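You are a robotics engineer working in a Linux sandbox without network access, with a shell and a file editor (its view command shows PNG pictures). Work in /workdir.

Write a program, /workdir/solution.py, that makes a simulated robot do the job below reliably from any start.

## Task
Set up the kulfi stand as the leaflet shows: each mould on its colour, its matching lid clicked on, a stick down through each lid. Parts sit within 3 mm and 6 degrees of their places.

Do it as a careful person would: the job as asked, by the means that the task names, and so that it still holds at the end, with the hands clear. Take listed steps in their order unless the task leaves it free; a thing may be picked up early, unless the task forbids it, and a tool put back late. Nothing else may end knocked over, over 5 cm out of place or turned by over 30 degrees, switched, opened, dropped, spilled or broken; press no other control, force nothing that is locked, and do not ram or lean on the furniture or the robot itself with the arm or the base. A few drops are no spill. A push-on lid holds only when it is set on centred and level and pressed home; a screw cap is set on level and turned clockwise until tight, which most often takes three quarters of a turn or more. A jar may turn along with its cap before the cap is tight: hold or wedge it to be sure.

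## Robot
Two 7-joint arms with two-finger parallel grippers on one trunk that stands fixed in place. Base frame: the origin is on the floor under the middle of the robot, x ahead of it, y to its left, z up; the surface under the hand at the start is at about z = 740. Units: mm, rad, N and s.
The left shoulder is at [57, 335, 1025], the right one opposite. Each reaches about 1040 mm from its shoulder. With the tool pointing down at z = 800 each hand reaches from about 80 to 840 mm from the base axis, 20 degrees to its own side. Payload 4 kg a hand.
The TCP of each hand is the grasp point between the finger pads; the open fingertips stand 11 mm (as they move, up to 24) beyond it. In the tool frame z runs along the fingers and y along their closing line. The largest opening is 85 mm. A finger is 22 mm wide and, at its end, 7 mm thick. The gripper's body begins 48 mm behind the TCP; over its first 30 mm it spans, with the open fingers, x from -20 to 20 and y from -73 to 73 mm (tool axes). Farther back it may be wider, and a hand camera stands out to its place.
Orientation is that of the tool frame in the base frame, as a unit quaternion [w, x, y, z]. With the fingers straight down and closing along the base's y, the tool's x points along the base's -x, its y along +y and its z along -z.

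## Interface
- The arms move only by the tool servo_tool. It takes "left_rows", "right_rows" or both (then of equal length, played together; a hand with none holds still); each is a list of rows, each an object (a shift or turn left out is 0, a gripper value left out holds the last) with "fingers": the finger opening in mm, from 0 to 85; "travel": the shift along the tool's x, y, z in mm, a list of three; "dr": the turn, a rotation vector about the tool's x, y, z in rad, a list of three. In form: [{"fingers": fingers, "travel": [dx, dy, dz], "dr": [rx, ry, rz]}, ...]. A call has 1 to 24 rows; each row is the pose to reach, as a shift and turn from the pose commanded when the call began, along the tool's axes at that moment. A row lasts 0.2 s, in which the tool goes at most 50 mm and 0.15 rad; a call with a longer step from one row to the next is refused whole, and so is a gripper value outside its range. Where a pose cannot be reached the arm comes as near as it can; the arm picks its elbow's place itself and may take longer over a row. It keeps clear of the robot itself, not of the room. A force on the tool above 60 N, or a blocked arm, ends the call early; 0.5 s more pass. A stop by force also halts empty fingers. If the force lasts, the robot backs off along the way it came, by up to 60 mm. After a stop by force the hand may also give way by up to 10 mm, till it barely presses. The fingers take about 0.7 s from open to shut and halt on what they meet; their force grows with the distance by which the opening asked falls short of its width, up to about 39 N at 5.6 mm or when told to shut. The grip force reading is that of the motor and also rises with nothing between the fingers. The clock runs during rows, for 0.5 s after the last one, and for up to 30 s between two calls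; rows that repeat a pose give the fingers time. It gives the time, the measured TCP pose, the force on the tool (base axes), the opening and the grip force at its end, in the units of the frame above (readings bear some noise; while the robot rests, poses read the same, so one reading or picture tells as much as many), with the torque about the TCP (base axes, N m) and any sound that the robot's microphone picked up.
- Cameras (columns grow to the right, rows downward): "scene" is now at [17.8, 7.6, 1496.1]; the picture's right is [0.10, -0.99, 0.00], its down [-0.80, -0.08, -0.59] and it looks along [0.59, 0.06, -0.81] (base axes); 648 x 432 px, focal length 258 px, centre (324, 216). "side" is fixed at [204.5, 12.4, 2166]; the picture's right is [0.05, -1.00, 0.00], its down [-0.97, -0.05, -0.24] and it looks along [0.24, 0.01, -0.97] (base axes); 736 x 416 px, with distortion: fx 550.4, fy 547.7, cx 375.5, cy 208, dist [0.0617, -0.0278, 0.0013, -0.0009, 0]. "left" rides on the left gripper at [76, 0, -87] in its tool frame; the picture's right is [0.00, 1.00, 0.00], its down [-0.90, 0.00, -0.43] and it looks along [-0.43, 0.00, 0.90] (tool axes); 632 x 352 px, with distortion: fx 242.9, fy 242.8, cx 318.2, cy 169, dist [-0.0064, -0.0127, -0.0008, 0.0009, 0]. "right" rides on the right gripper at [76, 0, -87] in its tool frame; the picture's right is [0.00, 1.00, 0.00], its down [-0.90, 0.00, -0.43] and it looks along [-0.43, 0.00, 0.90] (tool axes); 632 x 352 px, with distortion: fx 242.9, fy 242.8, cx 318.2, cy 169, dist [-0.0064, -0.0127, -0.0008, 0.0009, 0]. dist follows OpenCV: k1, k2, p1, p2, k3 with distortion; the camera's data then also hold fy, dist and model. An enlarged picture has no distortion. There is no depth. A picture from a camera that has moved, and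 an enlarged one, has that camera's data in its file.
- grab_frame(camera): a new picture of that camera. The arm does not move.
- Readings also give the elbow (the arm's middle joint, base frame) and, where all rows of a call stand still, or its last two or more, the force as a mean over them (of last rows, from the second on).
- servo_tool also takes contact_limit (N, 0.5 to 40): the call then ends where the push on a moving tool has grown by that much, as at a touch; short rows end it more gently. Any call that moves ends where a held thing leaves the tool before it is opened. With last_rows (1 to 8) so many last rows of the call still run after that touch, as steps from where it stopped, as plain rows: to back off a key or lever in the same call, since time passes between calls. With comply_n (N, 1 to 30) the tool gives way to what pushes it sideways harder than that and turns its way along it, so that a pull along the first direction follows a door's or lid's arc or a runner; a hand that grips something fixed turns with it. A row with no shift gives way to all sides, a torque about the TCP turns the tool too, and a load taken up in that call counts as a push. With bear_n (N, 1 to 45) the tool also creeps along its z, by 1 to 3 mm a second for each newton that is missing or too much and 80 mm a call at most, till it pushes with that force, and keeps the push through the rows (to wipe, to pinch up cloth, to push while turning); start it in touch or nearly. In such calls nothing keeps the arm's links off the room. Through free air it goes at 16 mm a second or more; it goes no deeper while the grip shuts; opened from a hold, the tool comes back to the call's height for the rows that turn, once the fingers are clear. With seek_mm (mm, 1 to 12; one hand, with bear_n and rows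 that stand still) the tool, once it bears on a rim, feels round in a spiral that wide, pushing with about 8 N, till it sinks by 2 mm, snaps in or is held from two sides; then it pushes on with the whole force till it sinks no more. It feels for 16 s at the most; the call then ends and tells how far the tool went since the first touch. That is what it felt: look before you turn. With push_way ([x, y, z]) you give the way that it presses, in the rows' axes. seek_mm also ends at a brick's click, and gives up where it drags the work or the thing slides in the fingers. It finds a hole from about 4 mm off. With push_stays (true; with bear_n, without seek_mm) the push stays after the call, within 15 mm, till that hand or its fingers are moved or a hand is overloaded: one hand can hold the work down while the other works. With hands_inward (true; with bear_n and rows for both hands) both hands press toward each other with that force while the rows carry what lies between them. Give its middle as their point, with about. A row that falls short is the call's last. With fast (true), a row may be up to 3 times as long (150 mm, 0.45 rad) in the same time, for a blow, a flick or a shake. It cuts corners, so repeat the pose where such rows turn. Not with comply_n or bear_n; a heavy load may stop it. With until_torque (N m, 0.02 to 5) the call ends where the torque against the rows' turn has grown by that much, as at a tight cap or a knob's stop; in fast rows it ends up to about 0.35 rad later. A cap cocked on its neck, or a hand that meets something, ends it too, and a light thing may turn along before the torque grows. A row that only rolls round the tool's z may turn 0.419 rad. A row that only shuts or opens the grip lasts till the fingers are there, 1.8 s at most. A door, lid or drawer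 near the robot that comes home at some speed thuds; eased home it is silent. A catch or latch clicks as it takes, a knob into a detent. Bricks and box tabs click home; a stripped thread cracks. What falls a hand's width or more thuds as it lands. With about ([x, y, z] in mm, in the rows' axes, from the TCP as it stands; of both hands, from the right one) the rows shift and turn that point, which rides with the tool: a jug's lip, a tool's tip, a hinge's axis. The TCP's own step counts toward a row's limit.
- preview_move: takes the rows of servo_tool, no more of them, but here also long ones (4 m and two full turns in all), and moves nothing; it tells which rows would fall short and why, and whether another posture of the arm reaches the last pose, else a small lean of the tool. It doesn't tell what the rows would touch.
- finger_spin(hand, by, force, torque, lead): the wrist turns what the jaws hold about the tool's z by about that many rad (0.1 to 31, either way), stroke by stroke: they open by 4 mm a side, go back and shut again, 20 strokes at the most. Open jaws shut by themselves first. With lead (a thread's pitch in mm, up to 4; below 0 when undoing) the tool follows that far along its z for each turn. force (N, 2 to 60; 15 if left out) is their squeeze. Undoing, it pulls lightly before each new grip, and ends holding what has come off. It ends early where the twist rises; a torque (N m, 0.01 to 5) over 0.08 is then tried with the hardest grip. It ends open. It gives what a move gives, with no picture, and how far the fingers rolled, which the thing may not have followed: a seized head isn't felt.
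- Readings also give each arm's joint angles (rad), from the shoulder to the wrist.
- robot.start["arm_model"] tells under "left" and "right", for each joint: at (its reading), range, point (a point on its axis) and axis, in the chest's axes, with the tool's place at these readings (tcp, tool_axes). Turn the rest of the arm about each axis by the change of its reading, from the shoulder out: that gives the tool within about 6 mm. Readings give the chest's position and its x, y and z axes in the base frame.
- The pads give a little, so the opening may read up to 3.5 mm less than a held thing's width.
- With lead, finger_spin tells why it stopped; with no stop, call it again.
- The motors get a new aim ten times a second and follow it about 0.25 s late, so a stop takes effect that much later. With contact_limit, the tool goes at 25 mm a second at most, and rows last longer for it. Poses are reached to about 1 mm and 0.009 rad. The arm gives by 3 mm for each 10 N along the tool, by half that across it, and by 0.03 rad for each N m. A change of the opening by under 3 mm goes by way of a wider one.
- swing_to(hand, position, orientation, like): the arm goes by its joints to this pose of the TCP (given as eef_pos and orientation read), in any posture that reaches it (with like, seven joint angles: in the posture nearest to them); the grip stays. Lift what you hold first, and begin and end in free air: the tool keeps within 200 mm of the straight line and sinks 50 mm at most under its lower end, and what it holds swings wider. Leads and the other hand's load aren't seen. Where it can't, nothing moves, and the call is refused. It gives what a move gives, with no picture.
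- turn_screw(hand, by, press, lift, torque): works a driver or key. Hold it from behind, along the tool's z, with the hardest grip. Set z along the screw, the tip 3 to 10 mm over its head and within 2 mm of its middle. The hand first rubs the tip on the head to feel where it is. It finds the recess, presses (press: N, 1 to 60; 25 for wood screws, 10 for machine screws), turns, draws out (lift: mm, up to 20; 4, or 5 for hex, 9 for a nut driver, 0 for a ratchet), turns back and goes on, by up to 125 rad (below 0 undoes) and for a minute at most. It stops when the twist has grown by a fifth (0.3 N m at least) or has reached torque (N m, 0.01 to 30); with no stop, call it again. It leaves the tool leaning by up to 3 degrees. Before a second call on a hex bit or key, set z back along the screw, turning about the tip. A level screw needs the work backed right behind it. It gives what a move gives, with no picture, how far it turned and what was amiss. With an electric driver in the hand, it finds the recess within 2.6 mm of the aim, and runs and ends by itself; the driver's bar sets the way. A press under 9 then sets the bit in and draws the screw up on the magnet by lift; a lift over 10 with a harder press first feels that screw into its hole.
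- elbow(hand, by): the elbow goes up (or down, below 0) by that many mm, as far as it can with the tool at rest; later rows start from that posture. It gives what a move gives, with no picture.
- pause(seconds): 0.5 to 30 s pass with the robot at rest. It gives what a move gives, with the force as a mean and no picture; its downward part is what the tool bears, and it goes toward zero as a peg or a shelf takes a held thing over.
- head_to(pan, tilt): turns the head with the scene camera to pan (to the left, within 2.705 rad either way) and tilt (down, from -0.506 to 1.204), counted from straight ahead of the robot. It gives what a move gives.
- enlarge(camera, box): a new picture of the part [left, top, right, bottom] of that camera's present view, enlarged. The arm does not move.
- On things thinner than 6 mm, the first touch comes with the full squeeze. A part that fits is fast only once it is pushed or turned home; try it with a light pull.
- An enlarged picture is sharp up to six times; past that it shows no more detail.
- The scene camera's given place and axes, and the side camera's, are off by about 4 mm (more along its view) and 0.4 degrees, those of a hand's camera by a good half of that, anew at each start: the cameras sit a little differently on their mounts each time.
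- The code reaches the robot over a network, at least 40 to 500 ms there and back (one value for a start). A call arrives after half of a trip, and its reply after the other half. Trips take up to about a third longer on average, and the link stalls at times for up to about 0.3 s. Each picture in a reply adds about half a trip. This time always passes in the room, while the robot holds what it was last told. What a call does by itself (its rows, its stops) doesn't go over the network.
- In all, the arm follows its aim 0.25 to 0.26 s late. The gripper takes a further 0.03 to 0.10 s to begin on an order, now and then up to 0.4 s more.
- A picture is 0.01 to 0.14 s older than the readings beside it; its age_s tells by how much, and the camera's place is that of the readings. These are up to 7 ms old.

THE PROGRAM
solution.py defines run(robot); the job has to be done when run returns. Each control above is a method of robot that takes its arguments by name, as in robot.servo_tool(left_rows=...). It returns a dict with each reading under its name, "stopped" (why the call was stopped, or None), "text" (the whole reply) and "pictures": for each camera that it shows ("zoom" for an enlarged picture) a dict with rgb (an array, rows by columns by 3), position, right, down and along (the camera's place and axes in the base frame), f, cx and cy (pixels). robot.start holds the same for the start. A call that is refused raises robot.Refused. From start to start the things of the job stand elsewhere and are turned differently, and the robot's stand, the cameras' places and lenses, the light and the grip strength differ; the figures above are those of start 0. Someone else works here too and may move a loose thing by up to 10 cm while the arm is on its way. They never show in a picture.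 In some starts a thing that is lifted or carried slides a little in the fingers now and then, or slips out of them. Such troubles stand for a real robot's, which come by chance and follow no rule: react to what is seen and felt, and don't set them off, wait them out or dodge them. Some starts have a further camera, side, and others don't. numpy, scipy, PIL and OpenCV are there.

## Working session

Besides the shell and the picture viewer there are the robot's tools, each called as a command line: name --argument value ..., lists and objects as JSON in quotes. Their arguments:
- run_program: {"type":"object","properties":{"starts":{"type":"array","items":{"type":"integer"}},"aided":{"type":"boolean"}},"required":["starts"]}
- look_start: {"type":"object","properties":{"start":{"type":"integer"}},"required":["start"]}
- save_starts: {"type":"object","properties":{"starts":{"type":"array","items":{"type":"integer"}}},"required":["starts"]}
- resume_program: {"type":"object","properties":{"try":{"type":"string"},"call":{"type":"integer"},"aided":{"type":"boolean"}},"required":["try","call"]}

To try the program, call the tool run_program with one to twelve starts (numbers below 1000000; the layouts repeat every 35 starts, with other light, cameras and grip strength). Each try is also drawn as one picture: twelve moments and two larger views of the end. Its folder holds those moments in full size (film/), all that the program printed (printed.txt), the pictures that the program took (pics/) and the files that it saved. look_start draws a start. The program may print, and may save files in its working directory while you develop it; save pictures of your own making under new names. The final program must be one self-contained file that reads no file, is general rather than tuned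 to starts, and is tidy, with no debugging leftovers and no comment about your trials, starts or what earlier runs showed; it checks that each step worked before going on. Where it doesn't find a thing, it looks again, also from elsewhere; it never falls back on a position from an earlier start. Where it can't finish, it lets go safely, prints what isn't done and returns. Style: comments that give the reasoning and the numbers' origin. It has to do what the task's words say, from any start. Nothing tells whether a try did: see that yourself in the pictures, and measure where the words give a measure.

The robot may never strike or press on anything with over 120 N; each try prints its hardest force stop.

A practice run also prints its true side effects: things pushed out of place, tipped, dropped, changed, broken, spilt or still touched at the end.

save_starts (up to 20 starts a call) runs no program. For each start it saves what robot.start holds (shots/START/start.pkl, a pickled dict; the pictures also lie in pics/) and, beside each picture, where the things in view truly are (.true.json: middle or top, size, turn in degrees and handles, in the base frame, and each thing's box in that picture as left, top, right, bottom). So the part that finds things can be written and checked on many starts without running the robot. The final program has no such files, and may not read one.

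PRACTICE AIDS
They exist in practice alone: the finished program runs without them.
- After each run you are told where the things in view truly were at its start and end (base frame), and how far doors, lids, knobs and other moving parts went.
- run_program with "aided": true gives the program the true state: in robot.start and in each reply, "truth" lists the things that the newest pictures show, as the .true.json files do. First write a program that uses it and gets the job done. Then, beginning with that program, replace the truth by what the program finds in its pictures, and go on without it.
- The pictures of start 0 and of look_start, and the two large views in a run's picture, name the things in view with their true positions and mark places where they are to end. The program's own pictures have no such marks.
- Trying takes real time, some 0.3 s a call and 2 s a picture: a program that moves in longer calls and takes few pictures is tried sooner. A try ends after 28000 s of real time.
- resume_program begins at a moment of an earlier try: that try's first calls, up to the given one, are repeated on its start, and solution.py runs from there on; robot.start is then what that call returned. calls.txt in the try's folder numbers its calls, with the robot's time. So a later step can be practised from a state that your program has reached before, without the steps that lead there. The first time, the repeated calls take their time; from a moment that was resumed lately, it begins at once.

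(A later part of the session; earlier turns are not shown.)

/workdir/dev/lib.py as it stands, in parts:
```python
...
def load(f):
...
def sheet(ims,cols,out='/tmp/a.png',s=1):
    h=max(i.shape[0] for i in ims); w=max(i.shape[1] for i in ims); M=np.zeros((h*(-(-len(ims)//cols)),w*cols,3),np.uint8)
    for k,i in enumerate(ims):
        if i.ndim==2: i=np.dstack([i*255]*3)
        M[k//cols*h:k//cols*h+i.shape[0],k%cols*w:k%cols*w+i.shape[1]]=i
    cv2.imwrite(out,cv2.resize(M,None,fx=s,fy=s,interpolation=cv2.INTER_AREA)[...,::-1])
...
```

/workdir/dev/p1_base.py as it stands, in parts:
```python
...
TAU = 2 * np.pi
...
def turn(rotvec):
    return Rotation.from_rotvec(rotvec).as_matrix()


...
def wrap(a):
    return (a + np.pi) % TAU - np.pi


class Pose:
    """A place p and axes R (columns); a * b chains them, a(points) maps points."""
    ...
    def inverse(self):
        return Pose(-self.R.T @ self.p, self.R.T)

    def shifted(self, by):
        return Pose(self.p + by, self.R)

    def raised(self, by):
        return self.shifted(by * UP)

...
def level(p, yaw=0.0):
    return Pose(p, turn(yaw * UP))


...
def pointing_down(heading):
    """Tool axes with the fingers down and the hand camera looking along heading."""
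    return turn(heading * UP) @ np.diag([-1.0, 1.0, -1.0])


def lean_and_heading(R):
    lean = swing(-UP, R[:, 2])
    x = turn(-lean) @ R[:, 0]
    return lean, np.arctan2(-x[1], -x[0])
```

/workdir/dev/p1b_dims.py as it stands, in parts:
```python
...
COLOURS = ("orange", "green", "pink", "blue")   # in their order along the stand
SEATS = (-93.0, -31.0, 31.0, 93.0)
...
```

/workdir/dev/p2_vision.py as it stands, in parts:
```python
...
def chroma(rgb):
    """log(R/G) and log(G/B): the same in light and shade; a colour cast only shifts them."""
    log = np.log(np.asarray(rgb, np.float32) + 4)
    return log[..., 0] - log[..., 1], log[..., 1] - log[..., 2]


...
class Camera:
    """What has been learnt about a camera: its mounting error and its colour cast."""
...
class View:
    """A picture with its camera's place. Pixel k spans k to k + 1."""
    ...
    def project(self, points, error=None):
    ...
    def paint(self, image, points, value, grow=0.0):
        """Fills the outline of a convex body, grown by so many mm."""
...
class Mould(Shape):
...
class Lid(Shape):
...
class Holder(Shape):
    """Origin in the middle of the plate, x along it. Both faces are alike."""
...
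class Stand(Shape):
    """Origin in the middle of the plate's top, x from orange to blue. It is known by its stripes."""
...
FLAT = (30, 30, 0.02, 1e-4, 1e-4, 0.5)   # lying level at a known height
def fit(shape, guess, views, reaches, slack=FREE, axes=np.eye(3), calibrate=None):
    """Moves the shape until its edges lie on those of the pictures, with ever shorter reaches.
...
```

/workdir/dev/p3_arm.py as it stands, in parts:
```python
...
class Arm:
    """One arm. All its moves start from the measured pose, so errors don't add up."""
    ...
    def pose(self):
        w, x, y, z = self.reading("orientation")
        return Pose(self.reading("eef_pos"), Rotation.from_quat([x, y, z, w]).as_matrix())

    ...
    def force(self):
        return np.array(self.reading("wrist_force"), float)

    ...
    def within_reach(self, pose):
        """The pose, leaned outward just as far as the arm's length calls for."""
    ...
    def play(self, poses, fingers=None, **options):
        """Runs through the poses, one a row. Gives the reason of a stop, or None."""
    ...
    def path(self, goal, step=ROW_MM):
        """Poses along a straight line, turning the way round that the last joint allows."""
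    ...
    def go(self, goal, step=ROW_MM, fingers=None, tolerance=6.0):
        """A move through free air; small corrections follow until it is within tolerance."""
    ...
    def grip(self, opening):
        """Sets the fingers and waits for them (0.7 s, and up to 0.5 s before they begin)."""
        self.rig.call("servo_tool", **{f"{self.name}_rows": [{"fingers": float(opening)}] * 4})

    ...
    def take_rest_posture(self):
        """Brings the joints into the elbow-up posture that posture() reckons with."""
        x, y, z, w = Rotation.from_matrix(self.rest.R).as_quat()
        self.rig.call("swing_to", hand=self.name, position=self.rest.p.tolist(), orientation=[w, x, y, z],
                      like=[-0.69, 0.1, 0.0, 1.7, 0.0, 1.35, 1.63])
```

View /tmp/a.png

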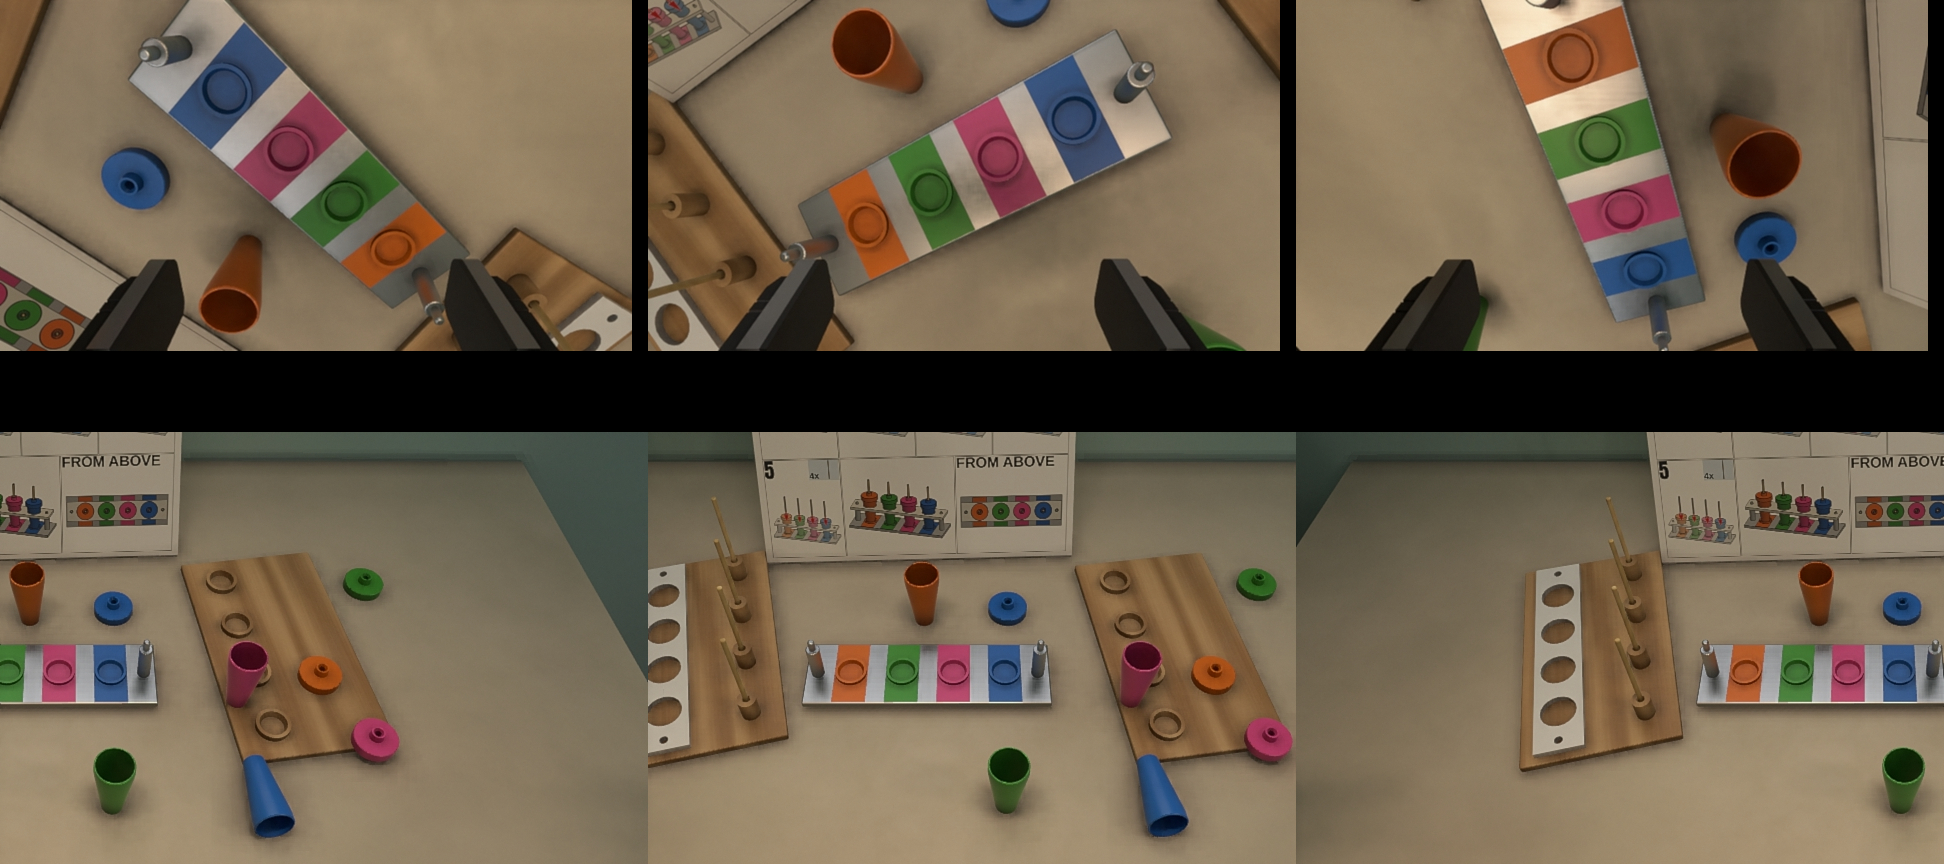

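```bash
cd /workdir/dev; cat > x_phys.py <<'E'
import pickle
np.set_printoptions(precision=1,suppress=True,linewidth=200)
def tip(w): return 11+np.sqrt(57.1**2-(w/2-5)**2)-43.1
class Rig:
    def __init__(s,robot):
        s.robot=robot; s.last=robot.start; s.shots=[]; s.cams={c:Camera() for c in('scene','left','right')}
    def call(s,name,**kw):
        r=getattr(s.robot,name)(**kw); s.last={**s.last,**r}; s.reply=r; return r
    def shot(s,cam,box=None,tag=''):
        if box is None: r=s.call('grab_frame',camera=cam); p=r['pictures'][cam]
        else: r=s.call('enlarge',camera=cam,box=[int(b) for b in box]); p=r['pictures']['zoom']
        p=dict(p); p['tag']=tag; p['cam']=cam; p['truth']=r.get('truth')
        if cam in('left','right'): t=Arm(s,cam).pose; p['tool']=(t.p,t.R); p['width']=Arm(s,cam).width
        s.shots.append(p)
        if s.cams[cam].table is None:
            a,b=chroma(p['rgb'][::3,::3]); s.cams[cam].table=np.array([np.median(a),np.median(b)])
        return View(p,s.cams[cam])
    def zoom(s,arm,P,halfw,tag=''):
        t=arm.pose
        c=t([76,0,-87.]); A=t.R@np.array([[0,1,0],[-.9028,0,-.43],[-.43,0,.9028]]).T
        v=A.T@(np.array(P)-c); u=v[:2]/v[2]*243+[318.2,169]
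        hw=min(315,max(53,halfw/v[2]*243)); hh=hw*352/632
        u=np.clip(u,[hw,hh],[632-hw,352-hh])
        return s.shot(arm.name,[u[0]-hw,u[1]-hh,u[0]+hw,u[1]+hh],tag)
def run(robot):
    g=Rig(robot)
    try: job(g)
    finally: pickle.dump((g.T,g.shots),open('shots.pkl','wb'))
def job(g):
    L,R=Arm(g,'left'),Arm(g,'right')
    for a in(L,R): a.take_rest_posture()
    g.call('head_to',pan=0,tilt=0.9)
    g.shot('scene',tag='survey'); T=g.T=g.last['truth']
    def th(n,T=T): return [t for t in T if n in t['name']]
    def travel(a,t,z=930,fingers=None):
        z=max(a.pose.p[2],t.p[2],z)
        a.go(a.within_reach(Pose([*a.pose.p[:2],z],a.pose.R))); a.go(a.within_reach(Pose([*t.p[:2],z],t.R)),fingers=fingers); a.go(t)
    def look(a,P,roll,dist,lean=(0,0,0),slant=.4):
        P=np.array(P,float); az=np.arctan2(*(P-a.shoulder)[1::-1])
        Rr=turn(np.array(lean,float))@pointing_down(az+roll)
        for _ in range(3):
            t=Pose(P-Rr@[76-slant*dist,0,dist-87],Rr); t=a.within_reach(t); Rr=t.R
        travel(a,t,940)
    def say(tag,a): print(tag,a.pose.p,'F',a.force,'w %.1f'%a.width,'stop',g.reply.get('stopped'),[v for k,v in g.reply.items() if 'sound' in k or 'heard' in k])
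    def sink(a,by,limit=4,step=2.0):
        h=a.pose; n=int(np.ceil(by/step))
        return a.play([h.raised(-by*(k+1)/n) for k in range(n)],contact_limit=limit)
    st=th('stand')[0]; S=level([*st['centre'][:2],750.4],np.radians(st['yaw']))
    for a in(R,L):
        vs=[]
        for roll,lean in((1.3,(0,0,0)),(np.pi,(0,-.45,0)),(4.9,(0,0,0))) [::a.side]:
            look(a,S.p,roll,280,lean); vs.append(g.zoom(a,S.p,250,'stand'))
        r=fit(Stand(),S,vs,(6,4,2,1,1),(10,10,.01,1e-4,1e-4,.1),calibrate=(g.cams[a.name],(3,3,3,.006,.006,.006)))
        S=r.pose; print('stand',S.p,np.degrees(S.yaw),r.support)
        if a is R: travel(a,a.rest)
    def heading_for(a,P,options):
        az=np.arctan2(*(np.array(P)-a.shoulder)[1::-1])
        return min(options,key=lambda h:abs((h-az)%TAU-np.pi))
    # holder
    a=L; t=th('holder')[0]; H=level(t['centre'],np.radians(t['yaw']))
    h=heading_for(a,H.p,[H.yaw,H.yaw+np.pi]); G=Pose([*H.p[:2],751.5+tip(56)],pointing_down(h))
    travel(a,G.raised(150),fingers=72); v=g.zoom(a,H.p,300,'holder'); r=fit(Holder(),H,[v],(6,3,1.5,.8),FLAT); H=r.pose; print('holder',H.p,np.degrees(H.yaw),r.support)
    G=Pose([*H.p[:2],751.5+tip(56)],pointing_down(h+wrap(H.yaw-np.radians(t['yaw']))))
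    a.go(G.raised(30),tolerance=.5); g.shot(a.name,tag='pre holder'); a.go(G,step=8,tolerance=.5); say('at',a); a.grip(0); say('gripped',a)
    inhand=a.pose.inverse()*H
    a.go(G.raised(60),step=15); say('lifted',a); g.shot(a.name,tag='held holder')
    yaw=heading_for(a,S.p,[S.yaw,S.yaw+np.pi])+wrap(H.yaw-h); goal=level([*S.p[:2],811+4],yaw)
    travel(a,(goal*inhand.inverse()).raised(30)); a.go((goal*inhand.inverse()).raised(30),tolerance=.3)
    v=g.shot(a.name,tag='hover holder'); g.zoom(a,a.pose([70,0,40]),110,'hover holder')
    r=fit(Holder(),a.pose*inhand,[v],(3,1.5,.8),(3,3,1,.03,.03,.03)); print('inhand',(a.pose.inverse()*r.pose).p,inhand.p,r.support)
    a.go((goal*inhand.inverse()).raised(4),step=8,tolerance=.3); g.shot(a.name,tag='low holder')
    sink(a,30,6,1.5); say('holder down',a); print(' holder z',(a.pose*inhand).p); print(g.reply['text'][:900]); g.shot(a.name,tag='down holder')
    a.grip(70); a.go(a.pose.raised(100),step=15); g.shot(a.name,tag='after holder'); print(th('holder',g.last['truth'])); travel(a,a.rest)
    a=R
    for c,x in list(zip(COLOURS,SEATS))[1:]:
        t=th(c+' kulfi')[0]; P=np.array(t['centre'])-[0,0,42.5]; P[2]=t['foot_top_z'][0]
        G=Pose(P+[0,0,80],pointing_down(heading_for(a,P,[np.pi/2,-np.pi/2])))
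        travel(a,G.raised(70),fingers=62); g.zoom(a,P+[0,0,50],120,'pre '+c+' mould'); a.go(G.raised(35),tolerance=.5); a.go(G,step=8,tolerance=.5); a.grip(0); say(c+' mould gripped',a)
        seat=S([x,0,0]); D=Pose(seat+[0,0,80],pointing_down(heading_for(a,seat,[S.yaw+np.pi/2,S.yaw-np.pi/2])))
        a.go(G.raised(30),step=10); travel(a,D.raised(85),960); g.zoom(a,a.pose([0,0,50]),130,'hover '+c+' mould')
        a.go(D.raised(62),tolerance=.5); a.go(D.raised(12),step=8,tolerance=.5); sink(a,20,4); say(' down',a); print(' foot z',a.pose.p[2]-80)
        a.grip(58); a.go(a.pose.raised(70),step=15); g.zoom(a,seat+[0,0,60],120,'after '+c+' mould'); print(th(c+' kulfi',g.last['truth']))
    for c,x in list(zip(COLOURS,SEATS))[2:]:
        t=th(c+' mould lid')[0]; P=np.array(t['centre']); P[2]=t['foot_top_z'][0]
        up=1.5+tip(50); G=Pose(P+[0,0,up],pointing_down(heading_for(a,P,[np.pi/2,-np.pi/2,np.pi])))
        G=Pose(G.p,a.within_reach(G.raised(50)).R)
        travel(a,G.raised(50),fingers=66); v=g.zoom(a,P,80,'pre '+c+' lid'); a.go(G.raised(25),tolerance=.5); a.go(G,step=8,tolerance=.5); a.grip(0); say(c+' lid gripped',a)
        inhand=a.pose.inverse()*level(P); a.go(G.raised(30),step=10)
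        seat=S([x,0,85]); hd=heading_for(a,seat,[S.yaw+np.pi/2,S.yaw-np.pi/2])-lean_and_heading(G.R)[1]
        D=level(seat,hd)*inhand.inverse()
        travel(a,D.raised(30).shifted(-30*D.R[:,0]),930); v=g.zoom(a,a.pose([10,0,35]),110,'hover '+c+' lid')
        rl=fit(Lid(c),a.pose*inhand,[v],(3,1.5,.8,.6),(2,2,2,.1,.1,.1)); print(' inhand',(a.pose.inverse()*rl.pose).p,inhand.p,np.degrees(rl.pose.tilt),rl.support)
        v.paint(v.hidden,rl.pose(Lid(c).bodies[0]),1,1.5)
        rm=fit(Mould(c),level(S([x,0,0])),[v],(3,1.5,.8,.6),(2,2,.3,.03,.03,.1)); print(' mould',rm.pose([0,0,85])-seat,np.degrees(rm.pose.tilt),rm.support)
        D=level(rm.pose([0,0,85]),hd)*inhand.inverse()
        a.go(D.raised(20),tolerance=.5); a.go(D.raised(4),step=6,tolerance=.3); g.zoom(a,a.pose([10,0,25]),80,'low '+c+' lid')
        sink(a,20,4,1); say(' touch',a); print(' rim below mouth',D.p[2]-a.pose.p[2])
        for k in range(7):
            a.play([a.pose.raised(-1.2*(k+1))]*3); say('  press',a); print('   ',D.p[2]-a.pose.p[2],[l for l in g.reply['text'].split('\n') if 'ound' in l or 'lick' in l])
            if a.force[2]>35: break
        print(g.reply['text'][:900]); g.zoom(a,a.pose([10,0,25]),80,'down '+c+' lid')
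        a.grip(64); a.go(a.pose.raised(60),step=15); g.zoom(a,seat,90,'after '+c+' lid'); print(th(c+' mould lid',g.last['truth']))
    travel(a,a.rest); a=L
    for (c,x),t in zip(list(zip(COLOURS,SEATS))[2:],sorted(th('stick'),key=lambda t:t['centre'][0])):
        P=np.array(t['centre']); P[2]=750; G=Pose(P+[0,0,135],pointing_down(heading_for(a,P,[np.pi/2,-np.pi/2,np.pi])))
        travel(a,G.raised(50),950,fingers=30); g.zoom(a,P+[0,0,100],90,'pre stick'); a.go(G.raised(35),tolerance=.5); a.go(G,step=8,tolerance=.5); a.grip(0); say('stick gripped',a)
        inhand=a.pose.inverse()*level(P); a.go(G.raised(40),step=8); g.zoom(a,a.pose([0,0,70]),120,'held stick')
        seat=S([x,0,98]); D=Pose(seat+[0,0,135],pointing_down(heading_for(a,seat,[S.yaw+np.pi/2,S.yaw-np.pi/2])))
        travel(a,D.raised(20),1000); v=g.zoom(a,seat+[0,0,25],70,'hover stick'); g.zoom(a,a.pose([0,0,80]),130,'hover stick')
        a.go(D.raised(4),step=6,tolerance=.3); g.zoom(a,seat,55,'low stick')
        for k in range(3):
            s=sink(a,38,3,2.5); say(' sink',a); print(' tip z',a.pose.p[2]-135)
            if s: break
        a.grip(25); a.go(a.pose.raised(60),step=15); g.zoom(a,seat+[0,0,20],90,'after stick')
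    travel(a,a.rest); p=g.shot('scene',tag='end'); u=p.project(S.p+[0,0,50]); g.shot('scene',[u[0]-75,u[1]-50,u[0]+75,u[1]+50],'end')
E
cat p1_base.py p1b_dims.py p2_vision.py p3_arm.py x_phys.py > ../solution.py
```

```text
(no output)
```

run_program --starts '[0]' --aided true

```text
start 0: the program ran to its end; ended at 444 s after 296 calls; force stops 0; side effects: none; picture: runs/009_start0/film.png
truly, at the start (base frame, mm): kulfi stand middle [451.0, 3.0, 775.0], turned 174.0 degrees; white mould holder middle [624.0, 367.0, 754.0], turned 12.0 degrees; orange kulfi mould middle [713.0, 51.0, 782.0], turned 173.0 degrees; bamboo stick middle [532.0, 249.0, 817.0], turned -78.0 degrees; green kulfi mould middle [645.0, -367.0, 782.0], turned 161.0 degrees; bamboo stick middle [606.0, 265.0, 817.0], turned -78.0 degrees; pink kulfi mould middle [490.0, -129.0, 782.0], turned -41.0 degrees; bamboo stick middle [681.0, 280.0, 817.0], turned -78.0 degrees; blue kulfi mould middle [580.0, -166.0, 792.0], turned 9.0 degrees; bamboo stick middle [755.0, 296.0, 817.0], turned -78.0 degrees; orange mould lid middle [823.0, -264.0, 750.0], turned -80.0 degrees; green mould lid middle [441.0, -207.0, 759.0], turned -118.0 degrees; pink mould lid middle [708.0, -262.0, 760.0], turned 71.0 degrees; blue mould lid middle [420.0, -294.0, 750.0], turned 46.0 degrees; kulfi parts board middle [633.0, 323.0, 759.0], turned -78.0 degrees; kulfi parts board middle [607.0, -250.0, 749.0], turned -83.0 degrees
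truly, at the end (base frame, mm): kulfi stand middle [451.0, 3.0, 775.0], turned 174.0 degrees; white mould holder middle [451.0, 4.0, 801.0], turned -6.0 degrees; orange kulfi mould middle [713.0, 51.0, 782.0], turned 173.0 degrees; bamboo stick middle [428.0, -76.0, 743.0], turned -101.0 degrees; green kulfi mould middle [482.0, 0.0, 797.0], turned -27.0 degrees; bamboo stick middle [308.0, -72.0, 743.0], turned -73.0 degrees; pink kulfi mould middle [420.0, 7.0, 797.0], turned -39.0 degrees; bamboo stick middle [681.0, 280.0, 817.0], turned -78.0 degrees; blue kulfi mould middle [359.0, 14.0, 797.0], turned 2.0 degrees; bamboo stick middle [755.0, 296.0, 817.0], turned -78.0 degrees; orange mould lid middle [823.0, -264.0, 750.0], turned -80.0 degrees; green mould lid middle [441.0, -207.0, 759.0], turned -118.0 degrees; pink mould lid middle [428.0, 7.0, 840.0], turned 165.0 degrees; blue mould lid middle [353.0, 17.0, 840.0], turned 129.0 degrees
ed in row 7 (right hand): the force on the tool changed by as much as was asked; the commanded pose now lies on the row's line, as far along as the tool got []
 rim below mouth -1.5279782558603756
  press [356.5  13.9 859.7] F [-0.4 -0.3  1.8] w 51.0 stop None []
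    -1.227978255860421 []
  press [355.8  13.9 859.3] F [-2.  -1.7  7.1] w 51.0 stop None []
    -0.8279782558603301 []
  press [355.2  15.1 858.2] F [-4.  -1.1 12. ] w 51.0 stop None []
    0.2720217441395789 []
  press [354.9  16.6 856.6] F [-4.7 -1.  18.4] w 51.0 stop None []
    1.8720217441396017 []
  press [354.5  17.3 854.1] F [-6.3 -0.1 24.5] w 51.0 stop None []
    4.372021744139602 []
  press [354.9  18.  845.7] F [-7.2  0.6 23.6] w 51.0 stop None []
    12.772021744139579 []
  press [359.3  16.3 834.6] F [ 0.1  0.4 17.9] w 50.5 stop None ['snap']
    23.8720217441396 []
time_s: 341.8
left_eef_pos: [328.9, 561.0, 1060.4]
left_orientation: [0.001, 0.892, -0.452, 0.002]
left_wrist_force: [0.0, 0.8, -1.0]
left_mean force: [0.14, 0.0, 0.0]
left_moment: [0.01, 0.0, 0.03]
left_width: 70.4
left_grasp_force: 0.1
left_joint angles: [-0.356, 0.113, 0.408, 1.7, -0.049, 1.339, 1.71]
left_elbow: [103.1, 353.6, 1443.8]
right_eef_pos: [359.3, 16.3, 834.6]
right_orientation: [0.004, 0.745, 0.666, 0.013]
right_wrist_force: [0.1, 0.4, 17.9]
right_mean force: [-1.48, 0.5, 18.98]
right_moment: [0.05, -0.27, 0.0]
right_width: 50.5
right_grasp_force: 37.0
right_joint angles: [0.396, 0.73, -0.733, 1.775, 0.646, 0.866, 0.03]
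right_elbow: [318.2, -230.0, 1338.9]
right joints allow a turn about the tool's z of: [4.712, -3.491]
chest position: [0.0, 0.0, 1024.8]
chest axes: [[1.0, 0.0, 0.0002], [0.0, 1.0, 0.0], [-0.0002, 0.0, 1.0]]
head pan, tilt: [0.002, 0.901]
heard: snap
[{'name': 'blue mould lid', 'centre': [355.0, 16.0, 841.0], 'size': [51.0, 51.0, 21.0], 'yaw': 129.0, 'tilt': 7, 'foot_top_z': [826.0, 855.0]}]
stick gripped [532.1 249.3 884.9] F [-0.1 -0.6  0.6] w 5.7 stop None []
 sink [418.8   8.5 979. ] F [ 0.9 -0.3  0.3] w 5.6 stop stopped in row 6 (left hand): the force on the tool changed by as much as was asked; the commanded pose now lies on the row's line, as far along as the tool got []
 tip z 844.0
stick gripped [606.2 264.4 885. ] F [ 0.  -0.1 -0.4] w 6.0 stop None []
 sink [358.3  14.3 986.8] F [ 0.9 -0.6  0.8] w 5.7 stop stopped in row 2 (left hand): the force on the tool changed by as much as was asked; the commanded pose now lies on the row's line, as far along as the tool got []
 tip z 851.8
```

```bash
cd /workdir; grep -v '^left_\|^right_\|^chest\|^head\|^time_s' runs/009_start0/printed.txt | cut -c1-220 | sed 's/stopped in row.*asked.*got/TOUCH/'
```

```text
stand [451.2   3.8 750.4] 173.50509578679612 0.9674418604651163
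stand [450.8   3.5 750.4] 173.4390562070861 0.9173457508731082
holder [623.  366.7 754. ] 11.641751174092756 0.839541547277937
at [622.2 366.9 770.9] F [ 0.4 -0.1 -0.5] w 72.5 stop None []
gripped [622.4 366.9 771.3] F [-0.4 -1.1 -0.1] w 56.3 stop None []
lifted [624.2 366.7 831.6] F [-0.3  0.6 -0.3] w 56.3 stop None []
inhand [ 0.2  0.3 18.2] [ 0.5  0.4 17.3] 0.8113207547169812
holder down [450.5   4.1 825.8] F [-0.6 -0.1  2. ] w 56.3 stop stopped in row 10 (left hand): the force on the tool changed by as much as was asked; the commanded pose now lies on the row's line, as far along as the tool
 holder z [450.9   3.7 808.5]
left joints allow a turn about the tool's z of: [4.538, -3.316]
stopped in row 10 (left hand): the force on the tool changed by as much as was asked; the co
[{'name': 'white mould holder', 'centre': [452.0, 4.0, 808.0], 'size': [292.0, 56.0, 8.0], 'yaw': -7.0, 'tilt': 4, 'foot_top_z': [796.0, 821.0]}]
green mould gripped [ 645.1 -367.2  819.9] F [-0.6  0.  -0.4] w 42.9 stop None []
 down [481.5   0.2 834.3] F [ 0.6  0.1 -0.1] w 42.9 stop TOUCH [
 foot z 754.3
[{'name': 'green kulfi mould', 'centre': [483.0, 0.0, 794.0], 'size': [44.0, 44.0, 85.0], 'yaw': -26.0, 'tilt': 1, 'foot_top_z': [751.0, 837.0]}]
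pink mould gripped [ 489.7 -128.8  819.6] F [ 0.2  0.1 -0.6] w 42.7 stop None []
 down [420.6   6.7 837.5] F [-0.1  0.3  0. ] w 42.7 stop TOUCH [
 foot z 757.5
[{'name': 'pink kulfi mould', 'centre': [421.0, 8.0, 794.0], 'size': [44.0, 44.0, 85.0], 'yaw': -47.0, 'tilt': 1, 'foot_top_z': [751.0, 837.0]}]
blue mould gripped [ 579.3 -165.7  830.7] F [ 0.3  0.6 -0.5] w 42.8 stop None []
 down [357.9  13.8 831.8] F [0.7 0.1 0.4] w 42.8 stop TOUCH []
 foot z 751.8
[{'name': 'blue kulfi mould', 'centre': [358.0, 13.0, 793.0], 'size': [44.0, 44.0, 85.0], 'yaw': 3.0, 'tilt': 0, 'foot_top_z': [751.0, 836.0]}]
pink lid gripped [ 708.6 -261.8  772.1] F [-0.3 -0.3 -0.2] w 50.9 stop None []
 inhand [-0.5 -0.1 22.9] [-0.6  0.3 22.1] 0.4750644543198069 0.9555555555555556
 mould [ 0.7 -0.  -0.1] 0.9109721233763335 0.9339622641509434
 touch [421.3   8.  850.4] F [0.  0.5 1.7] w 50.9 stop TOUCH []
 rim below mouth 7.019167275145719
  press [421.3   8.1 850.3] F [-0.1  0.5  2.9] w 50.9 stop None []
    7.119167275145742 []
  press [421.5   8.4 850.1] F [-1.3 -1.1  6.3] w 50.9 stop None []
    7.319167275145674 []
  press [420.8   8.5 849.1] F [-0.7 -1.2 10.3] w 50.9 stop None ['snap']
    8.319167275145674 []
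  press [421.4   8.8 848.9] F [-3.  -2.7 20.5] w 50.9 stop None []
    8.519167275145719 []
  press [421.7   8.9 845.7] F [-1.8 -3.7 24.2] w 50.9 stop None []
    11.71916727514565 []
  press [422.4   9.8 838.2] F [-1.9 -2.2 23.1] w 50.5 stop None []
    19.21916727514565 []
  press [422.3  10.7 831.8] F [-0.8 -0.4 24.6] w 49.6 stop None []
    25.61916727514574 []
right joints allow a turn about the tool's z of: [4.712, -3.316]
[{'name': 'pink mould lid', 'centre': [420.0, 7.0, 838.0], 'size': [51.0, 51.0, 21.0], 'yaw': 162.0, 'tilt': 1, 'foot_top_z': [827.0, 849.0]}]
blue lid gripped [ 419.5 -293.5  763.1] F [-0.2  0.1 -0.2] w 51.0 stop None []
 inhand [-0.6 -0.5 24. ] [ 0.4  0.4 23.1] 0.6711094394852593 0.8222222222222222
 mould [-1.2 -0.4 -0. ] 2.2703127833330687 0.6756756756756757
 touch [356.8  14.  860. ] F [-0.7 -0.1  1.5] w 51.0 stop TOUCH 
 rim below mouth -1.5279782558603756
  press [356.5  13.9 859.7] F [-0.4 -0.3  1.8] w 51.0 stop None []
    -1.227978255860421 []
  press [355.8  13.9 859.3] F [-2.  -1.7  7.1] w 51.0 stop None []
    -0.8279782558603301 []
  press [355.2  15.1 858.2] F [-4.  -1.1 12. ] w 51.0 stop None []
    0.2720217441395789 []
  press [354.9  16.6 856.6] F [-4.7 -1.  18.4] w 51.0 stop None []
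    1.8720217441396017 []
  press [354.5  17.3 854.1] F [-6.3 -0.1 24.5] w 51.0 stop None []
    4.372021744139602 []
  press [354.9  18.  845.7] F [-7.2  0.6 23.6] w 51.0 stop None []
    12.772021744139579 []
  press [359.3  16.3 834.6] F [ 0.1  0.4 17.9] w 50.5 stop None ['snap']
    23.8720217441396 []
right joints allow a turn about the tool's z of: [4.712, -3.491]
heard: snap
[{'name': 'blue mould lid', 'centre': [355.0, 16.0, 841.0], 'size': [51.0, 51.0, 21.0], 'yaw': 129.0, 'tilt': 7, 'foot_top_z': [826.0, 855.0]}]
stick gripped [532.1 249.3 884.9] F [-0.1 -0.6  0.6] w 5.7 stop None []
 sink [418.8   8.5 979. ] F [ 0.9 -0.3  0.3] w 5.6 stop TOUCH []
 tip z 844.0
stick gripped [606.2 264.4 885. ] F [ 0.  -0.1 -0.4] w 6.0 stop None []
 sink [358.3  14.3 986.8] F [ 0.9 -0.6  0.8] w 5.7 stop TOUCH []
 tip z 851.8
```

```bash
cd /workdir/dev; cat > /tmp/v.py <<'E'
import sys; sys.path.insert(0,'/workdir/dev')
from lib import *
T,V,cams=load('/workdir/runs/009_start0/shots.pkl')
print([(i,v.tag) for i,v in enumerate(V)])
ims=[v.rgb.astype(np.uint8) for v in V if 'holder' in v.tag or 'green mould' in v.tag][1:10]
sheet(ims,3)
ims=[v.rgb.astype(np.uint8) for v in V if ' lid' in v.tag or v.tag in('after blue mould','end')][-12:]
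sheet(ims,3,'/tmp/b.png')
E
python3 /tmp/v.py
```

```text
Traceback (most recent call last):
  File "/tmp/v.py", line 3, in <module>
    T,V,cams=load('/workdir/runs/009_start0/shots.pkl')
             ~~~~^^^^^^^^^^^^^^^^^^^^^^^^^^^^^^^^^^^^^^
  File "/workdir/dev/lib.py", line 8, in load
    px=np.concatenate([p['rgb'].reshape(-1,3)[::7] for p in S if p['cam']==c and 'dist' not in p and p['tag'] in('survey','stand')][(c=='scene'):])
ValueError: need at least one array to concatenate
```

View /tmp/a.png

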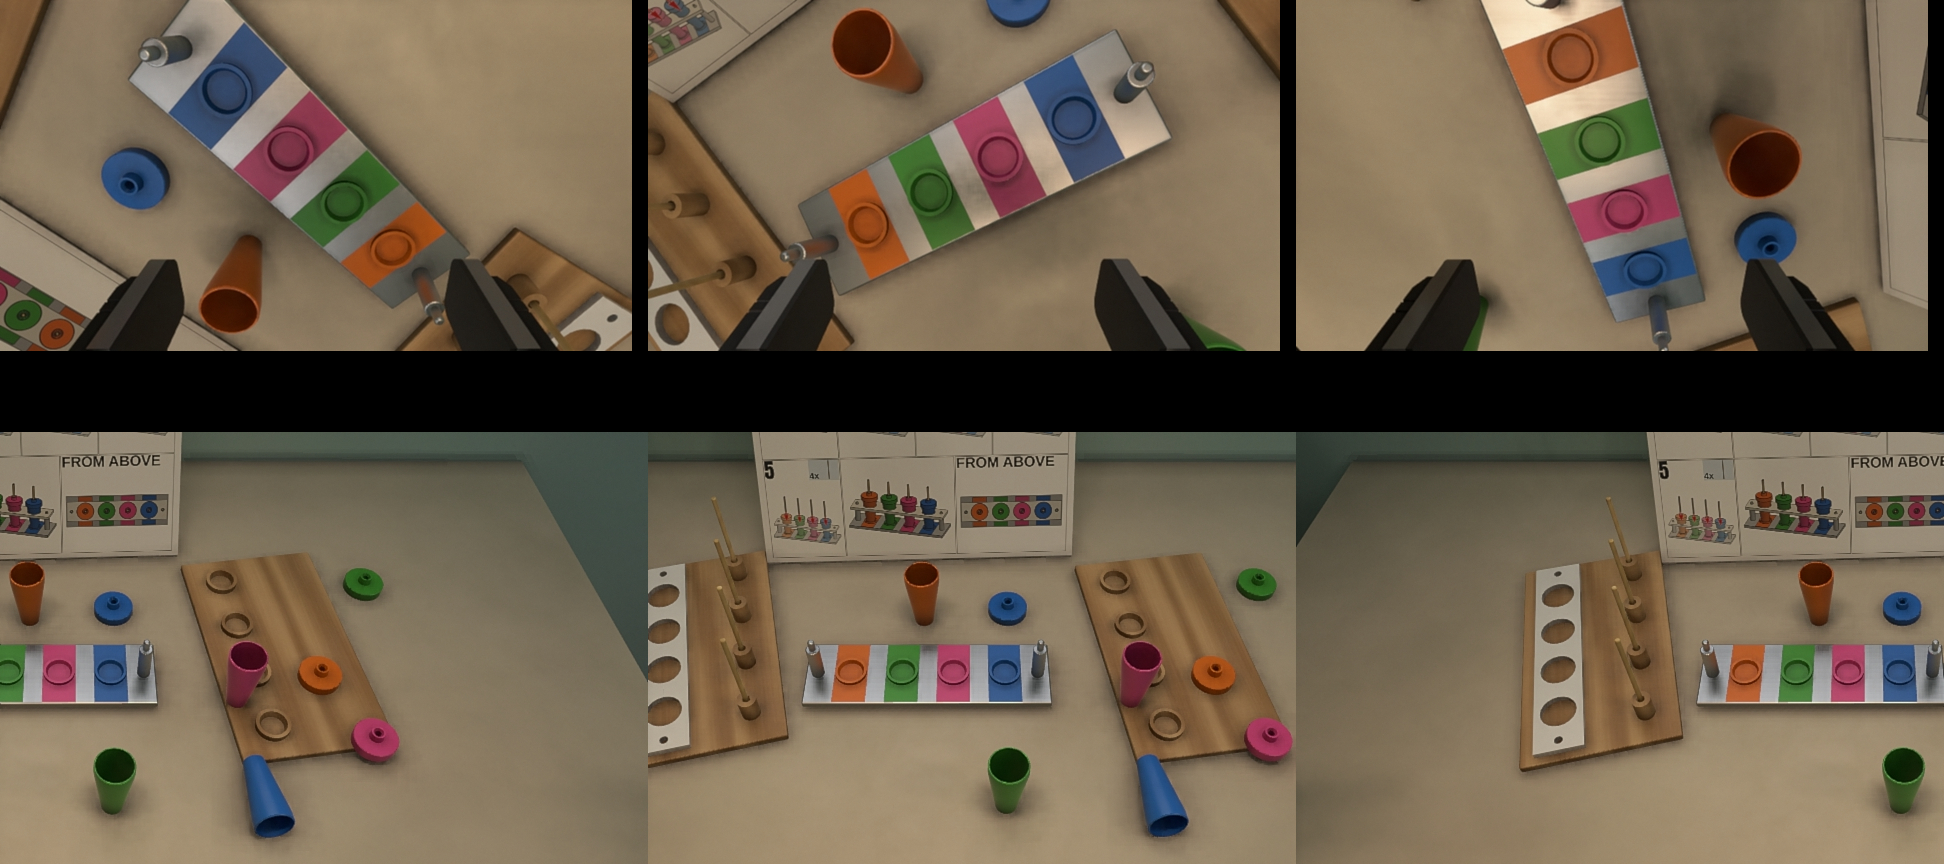

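View /tmp/b.png

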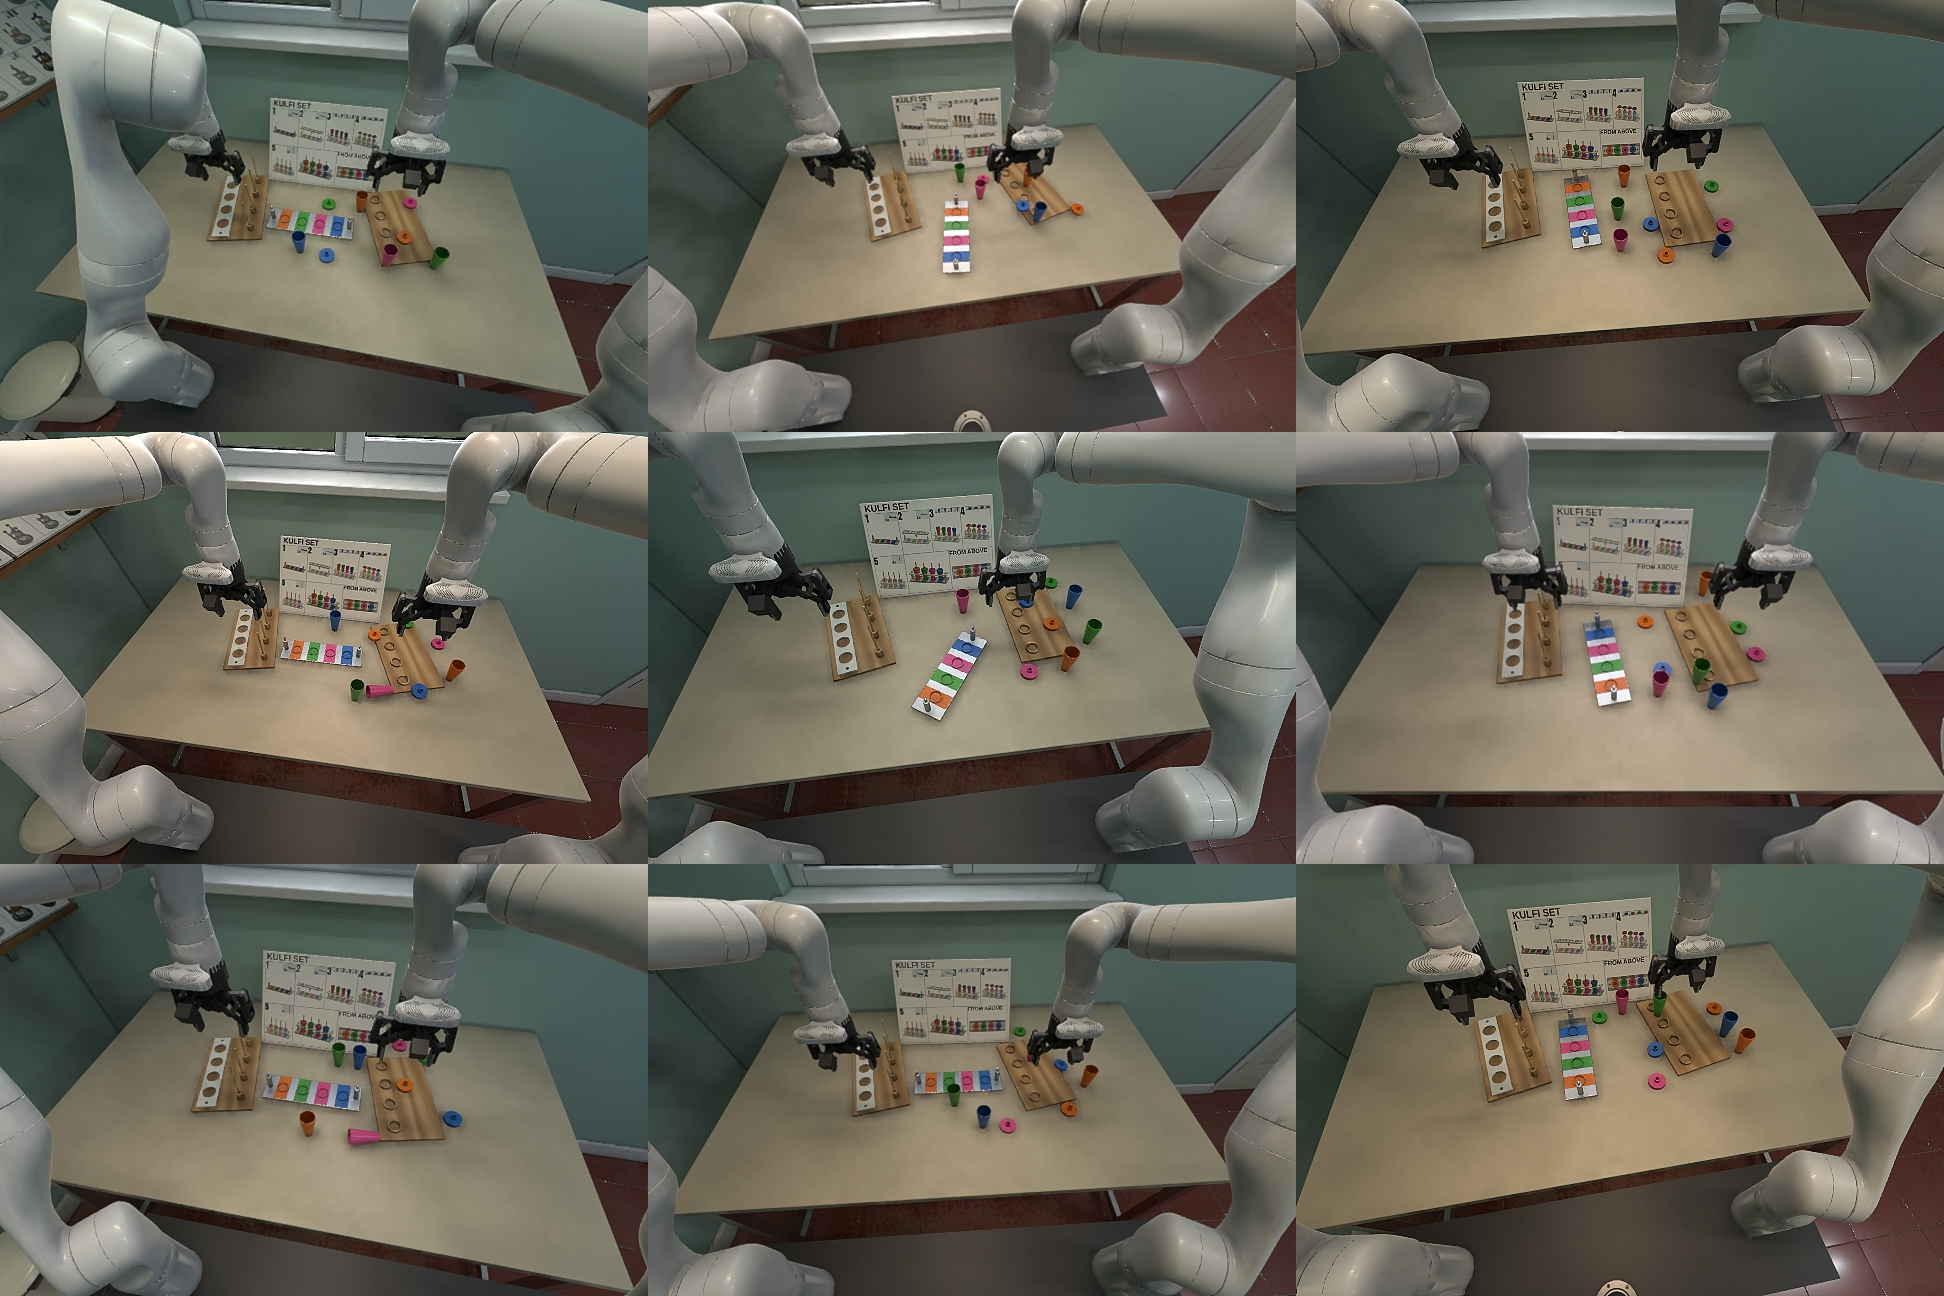

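```bash
cd /workdir/dev; sed -i "s/if p\['cam'\]==c and 'dist' not in p and p\['tag'\] in('survey','stand')\]\[(c=='scene'):\])/if p['cam']==c and 'dist' not in p and p['tag'] in('survey','stand')][-3:])/" lib.py; python3 /tmp/v.py && echo ok
```

```text
[(0, 'survey'), (1, 'stand'), (2, 'stand'), (3, 'stand'), (4, 'stand'), (5, 'stand'), (6, 'stand'), (7, 'holder'), (8, 'pre holder'), (9, 'held holder'), (10, 'hover holder'), (11, 'hover holder'), (12, 'low holder'), (13, 'down holder'), (14, 'after holder'), (15, 'pre green mould'), (16, 'hover green mould'), (17, 'after green mould'), (18, 'pre pink mould'), (19, 'hover pink mould'), (20, 'after pink mould'), (21, 'pre blue mould'), (22, 'hover blue mould'), (23, 'after blue mould'), (24, 'pre pink lid'), (25, 'hover pink lid'), (26, 'low pink lid'), (27, 'down pink lid'), (28, 'after pink lid'), (29, 'pre blue lid'), (30, 'hover blue lid'), (31, 'low blue lid'), (32, 'down blue lid'), (33, 'after blue lid'), (34, 'pre stick'), (35, 'held stick'), (36, 'hover stick'), (37, 'hover stick'), (38, 'low stick'), (39, 'after stick'), (40, 'pre stick'), (41, 'held stick'), (42, 'hover stick'), (43, 'hover stick'), (44, 'low stick'), (45, 'after stick'), (46, 'end'), (47, 'end')]
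ok
```

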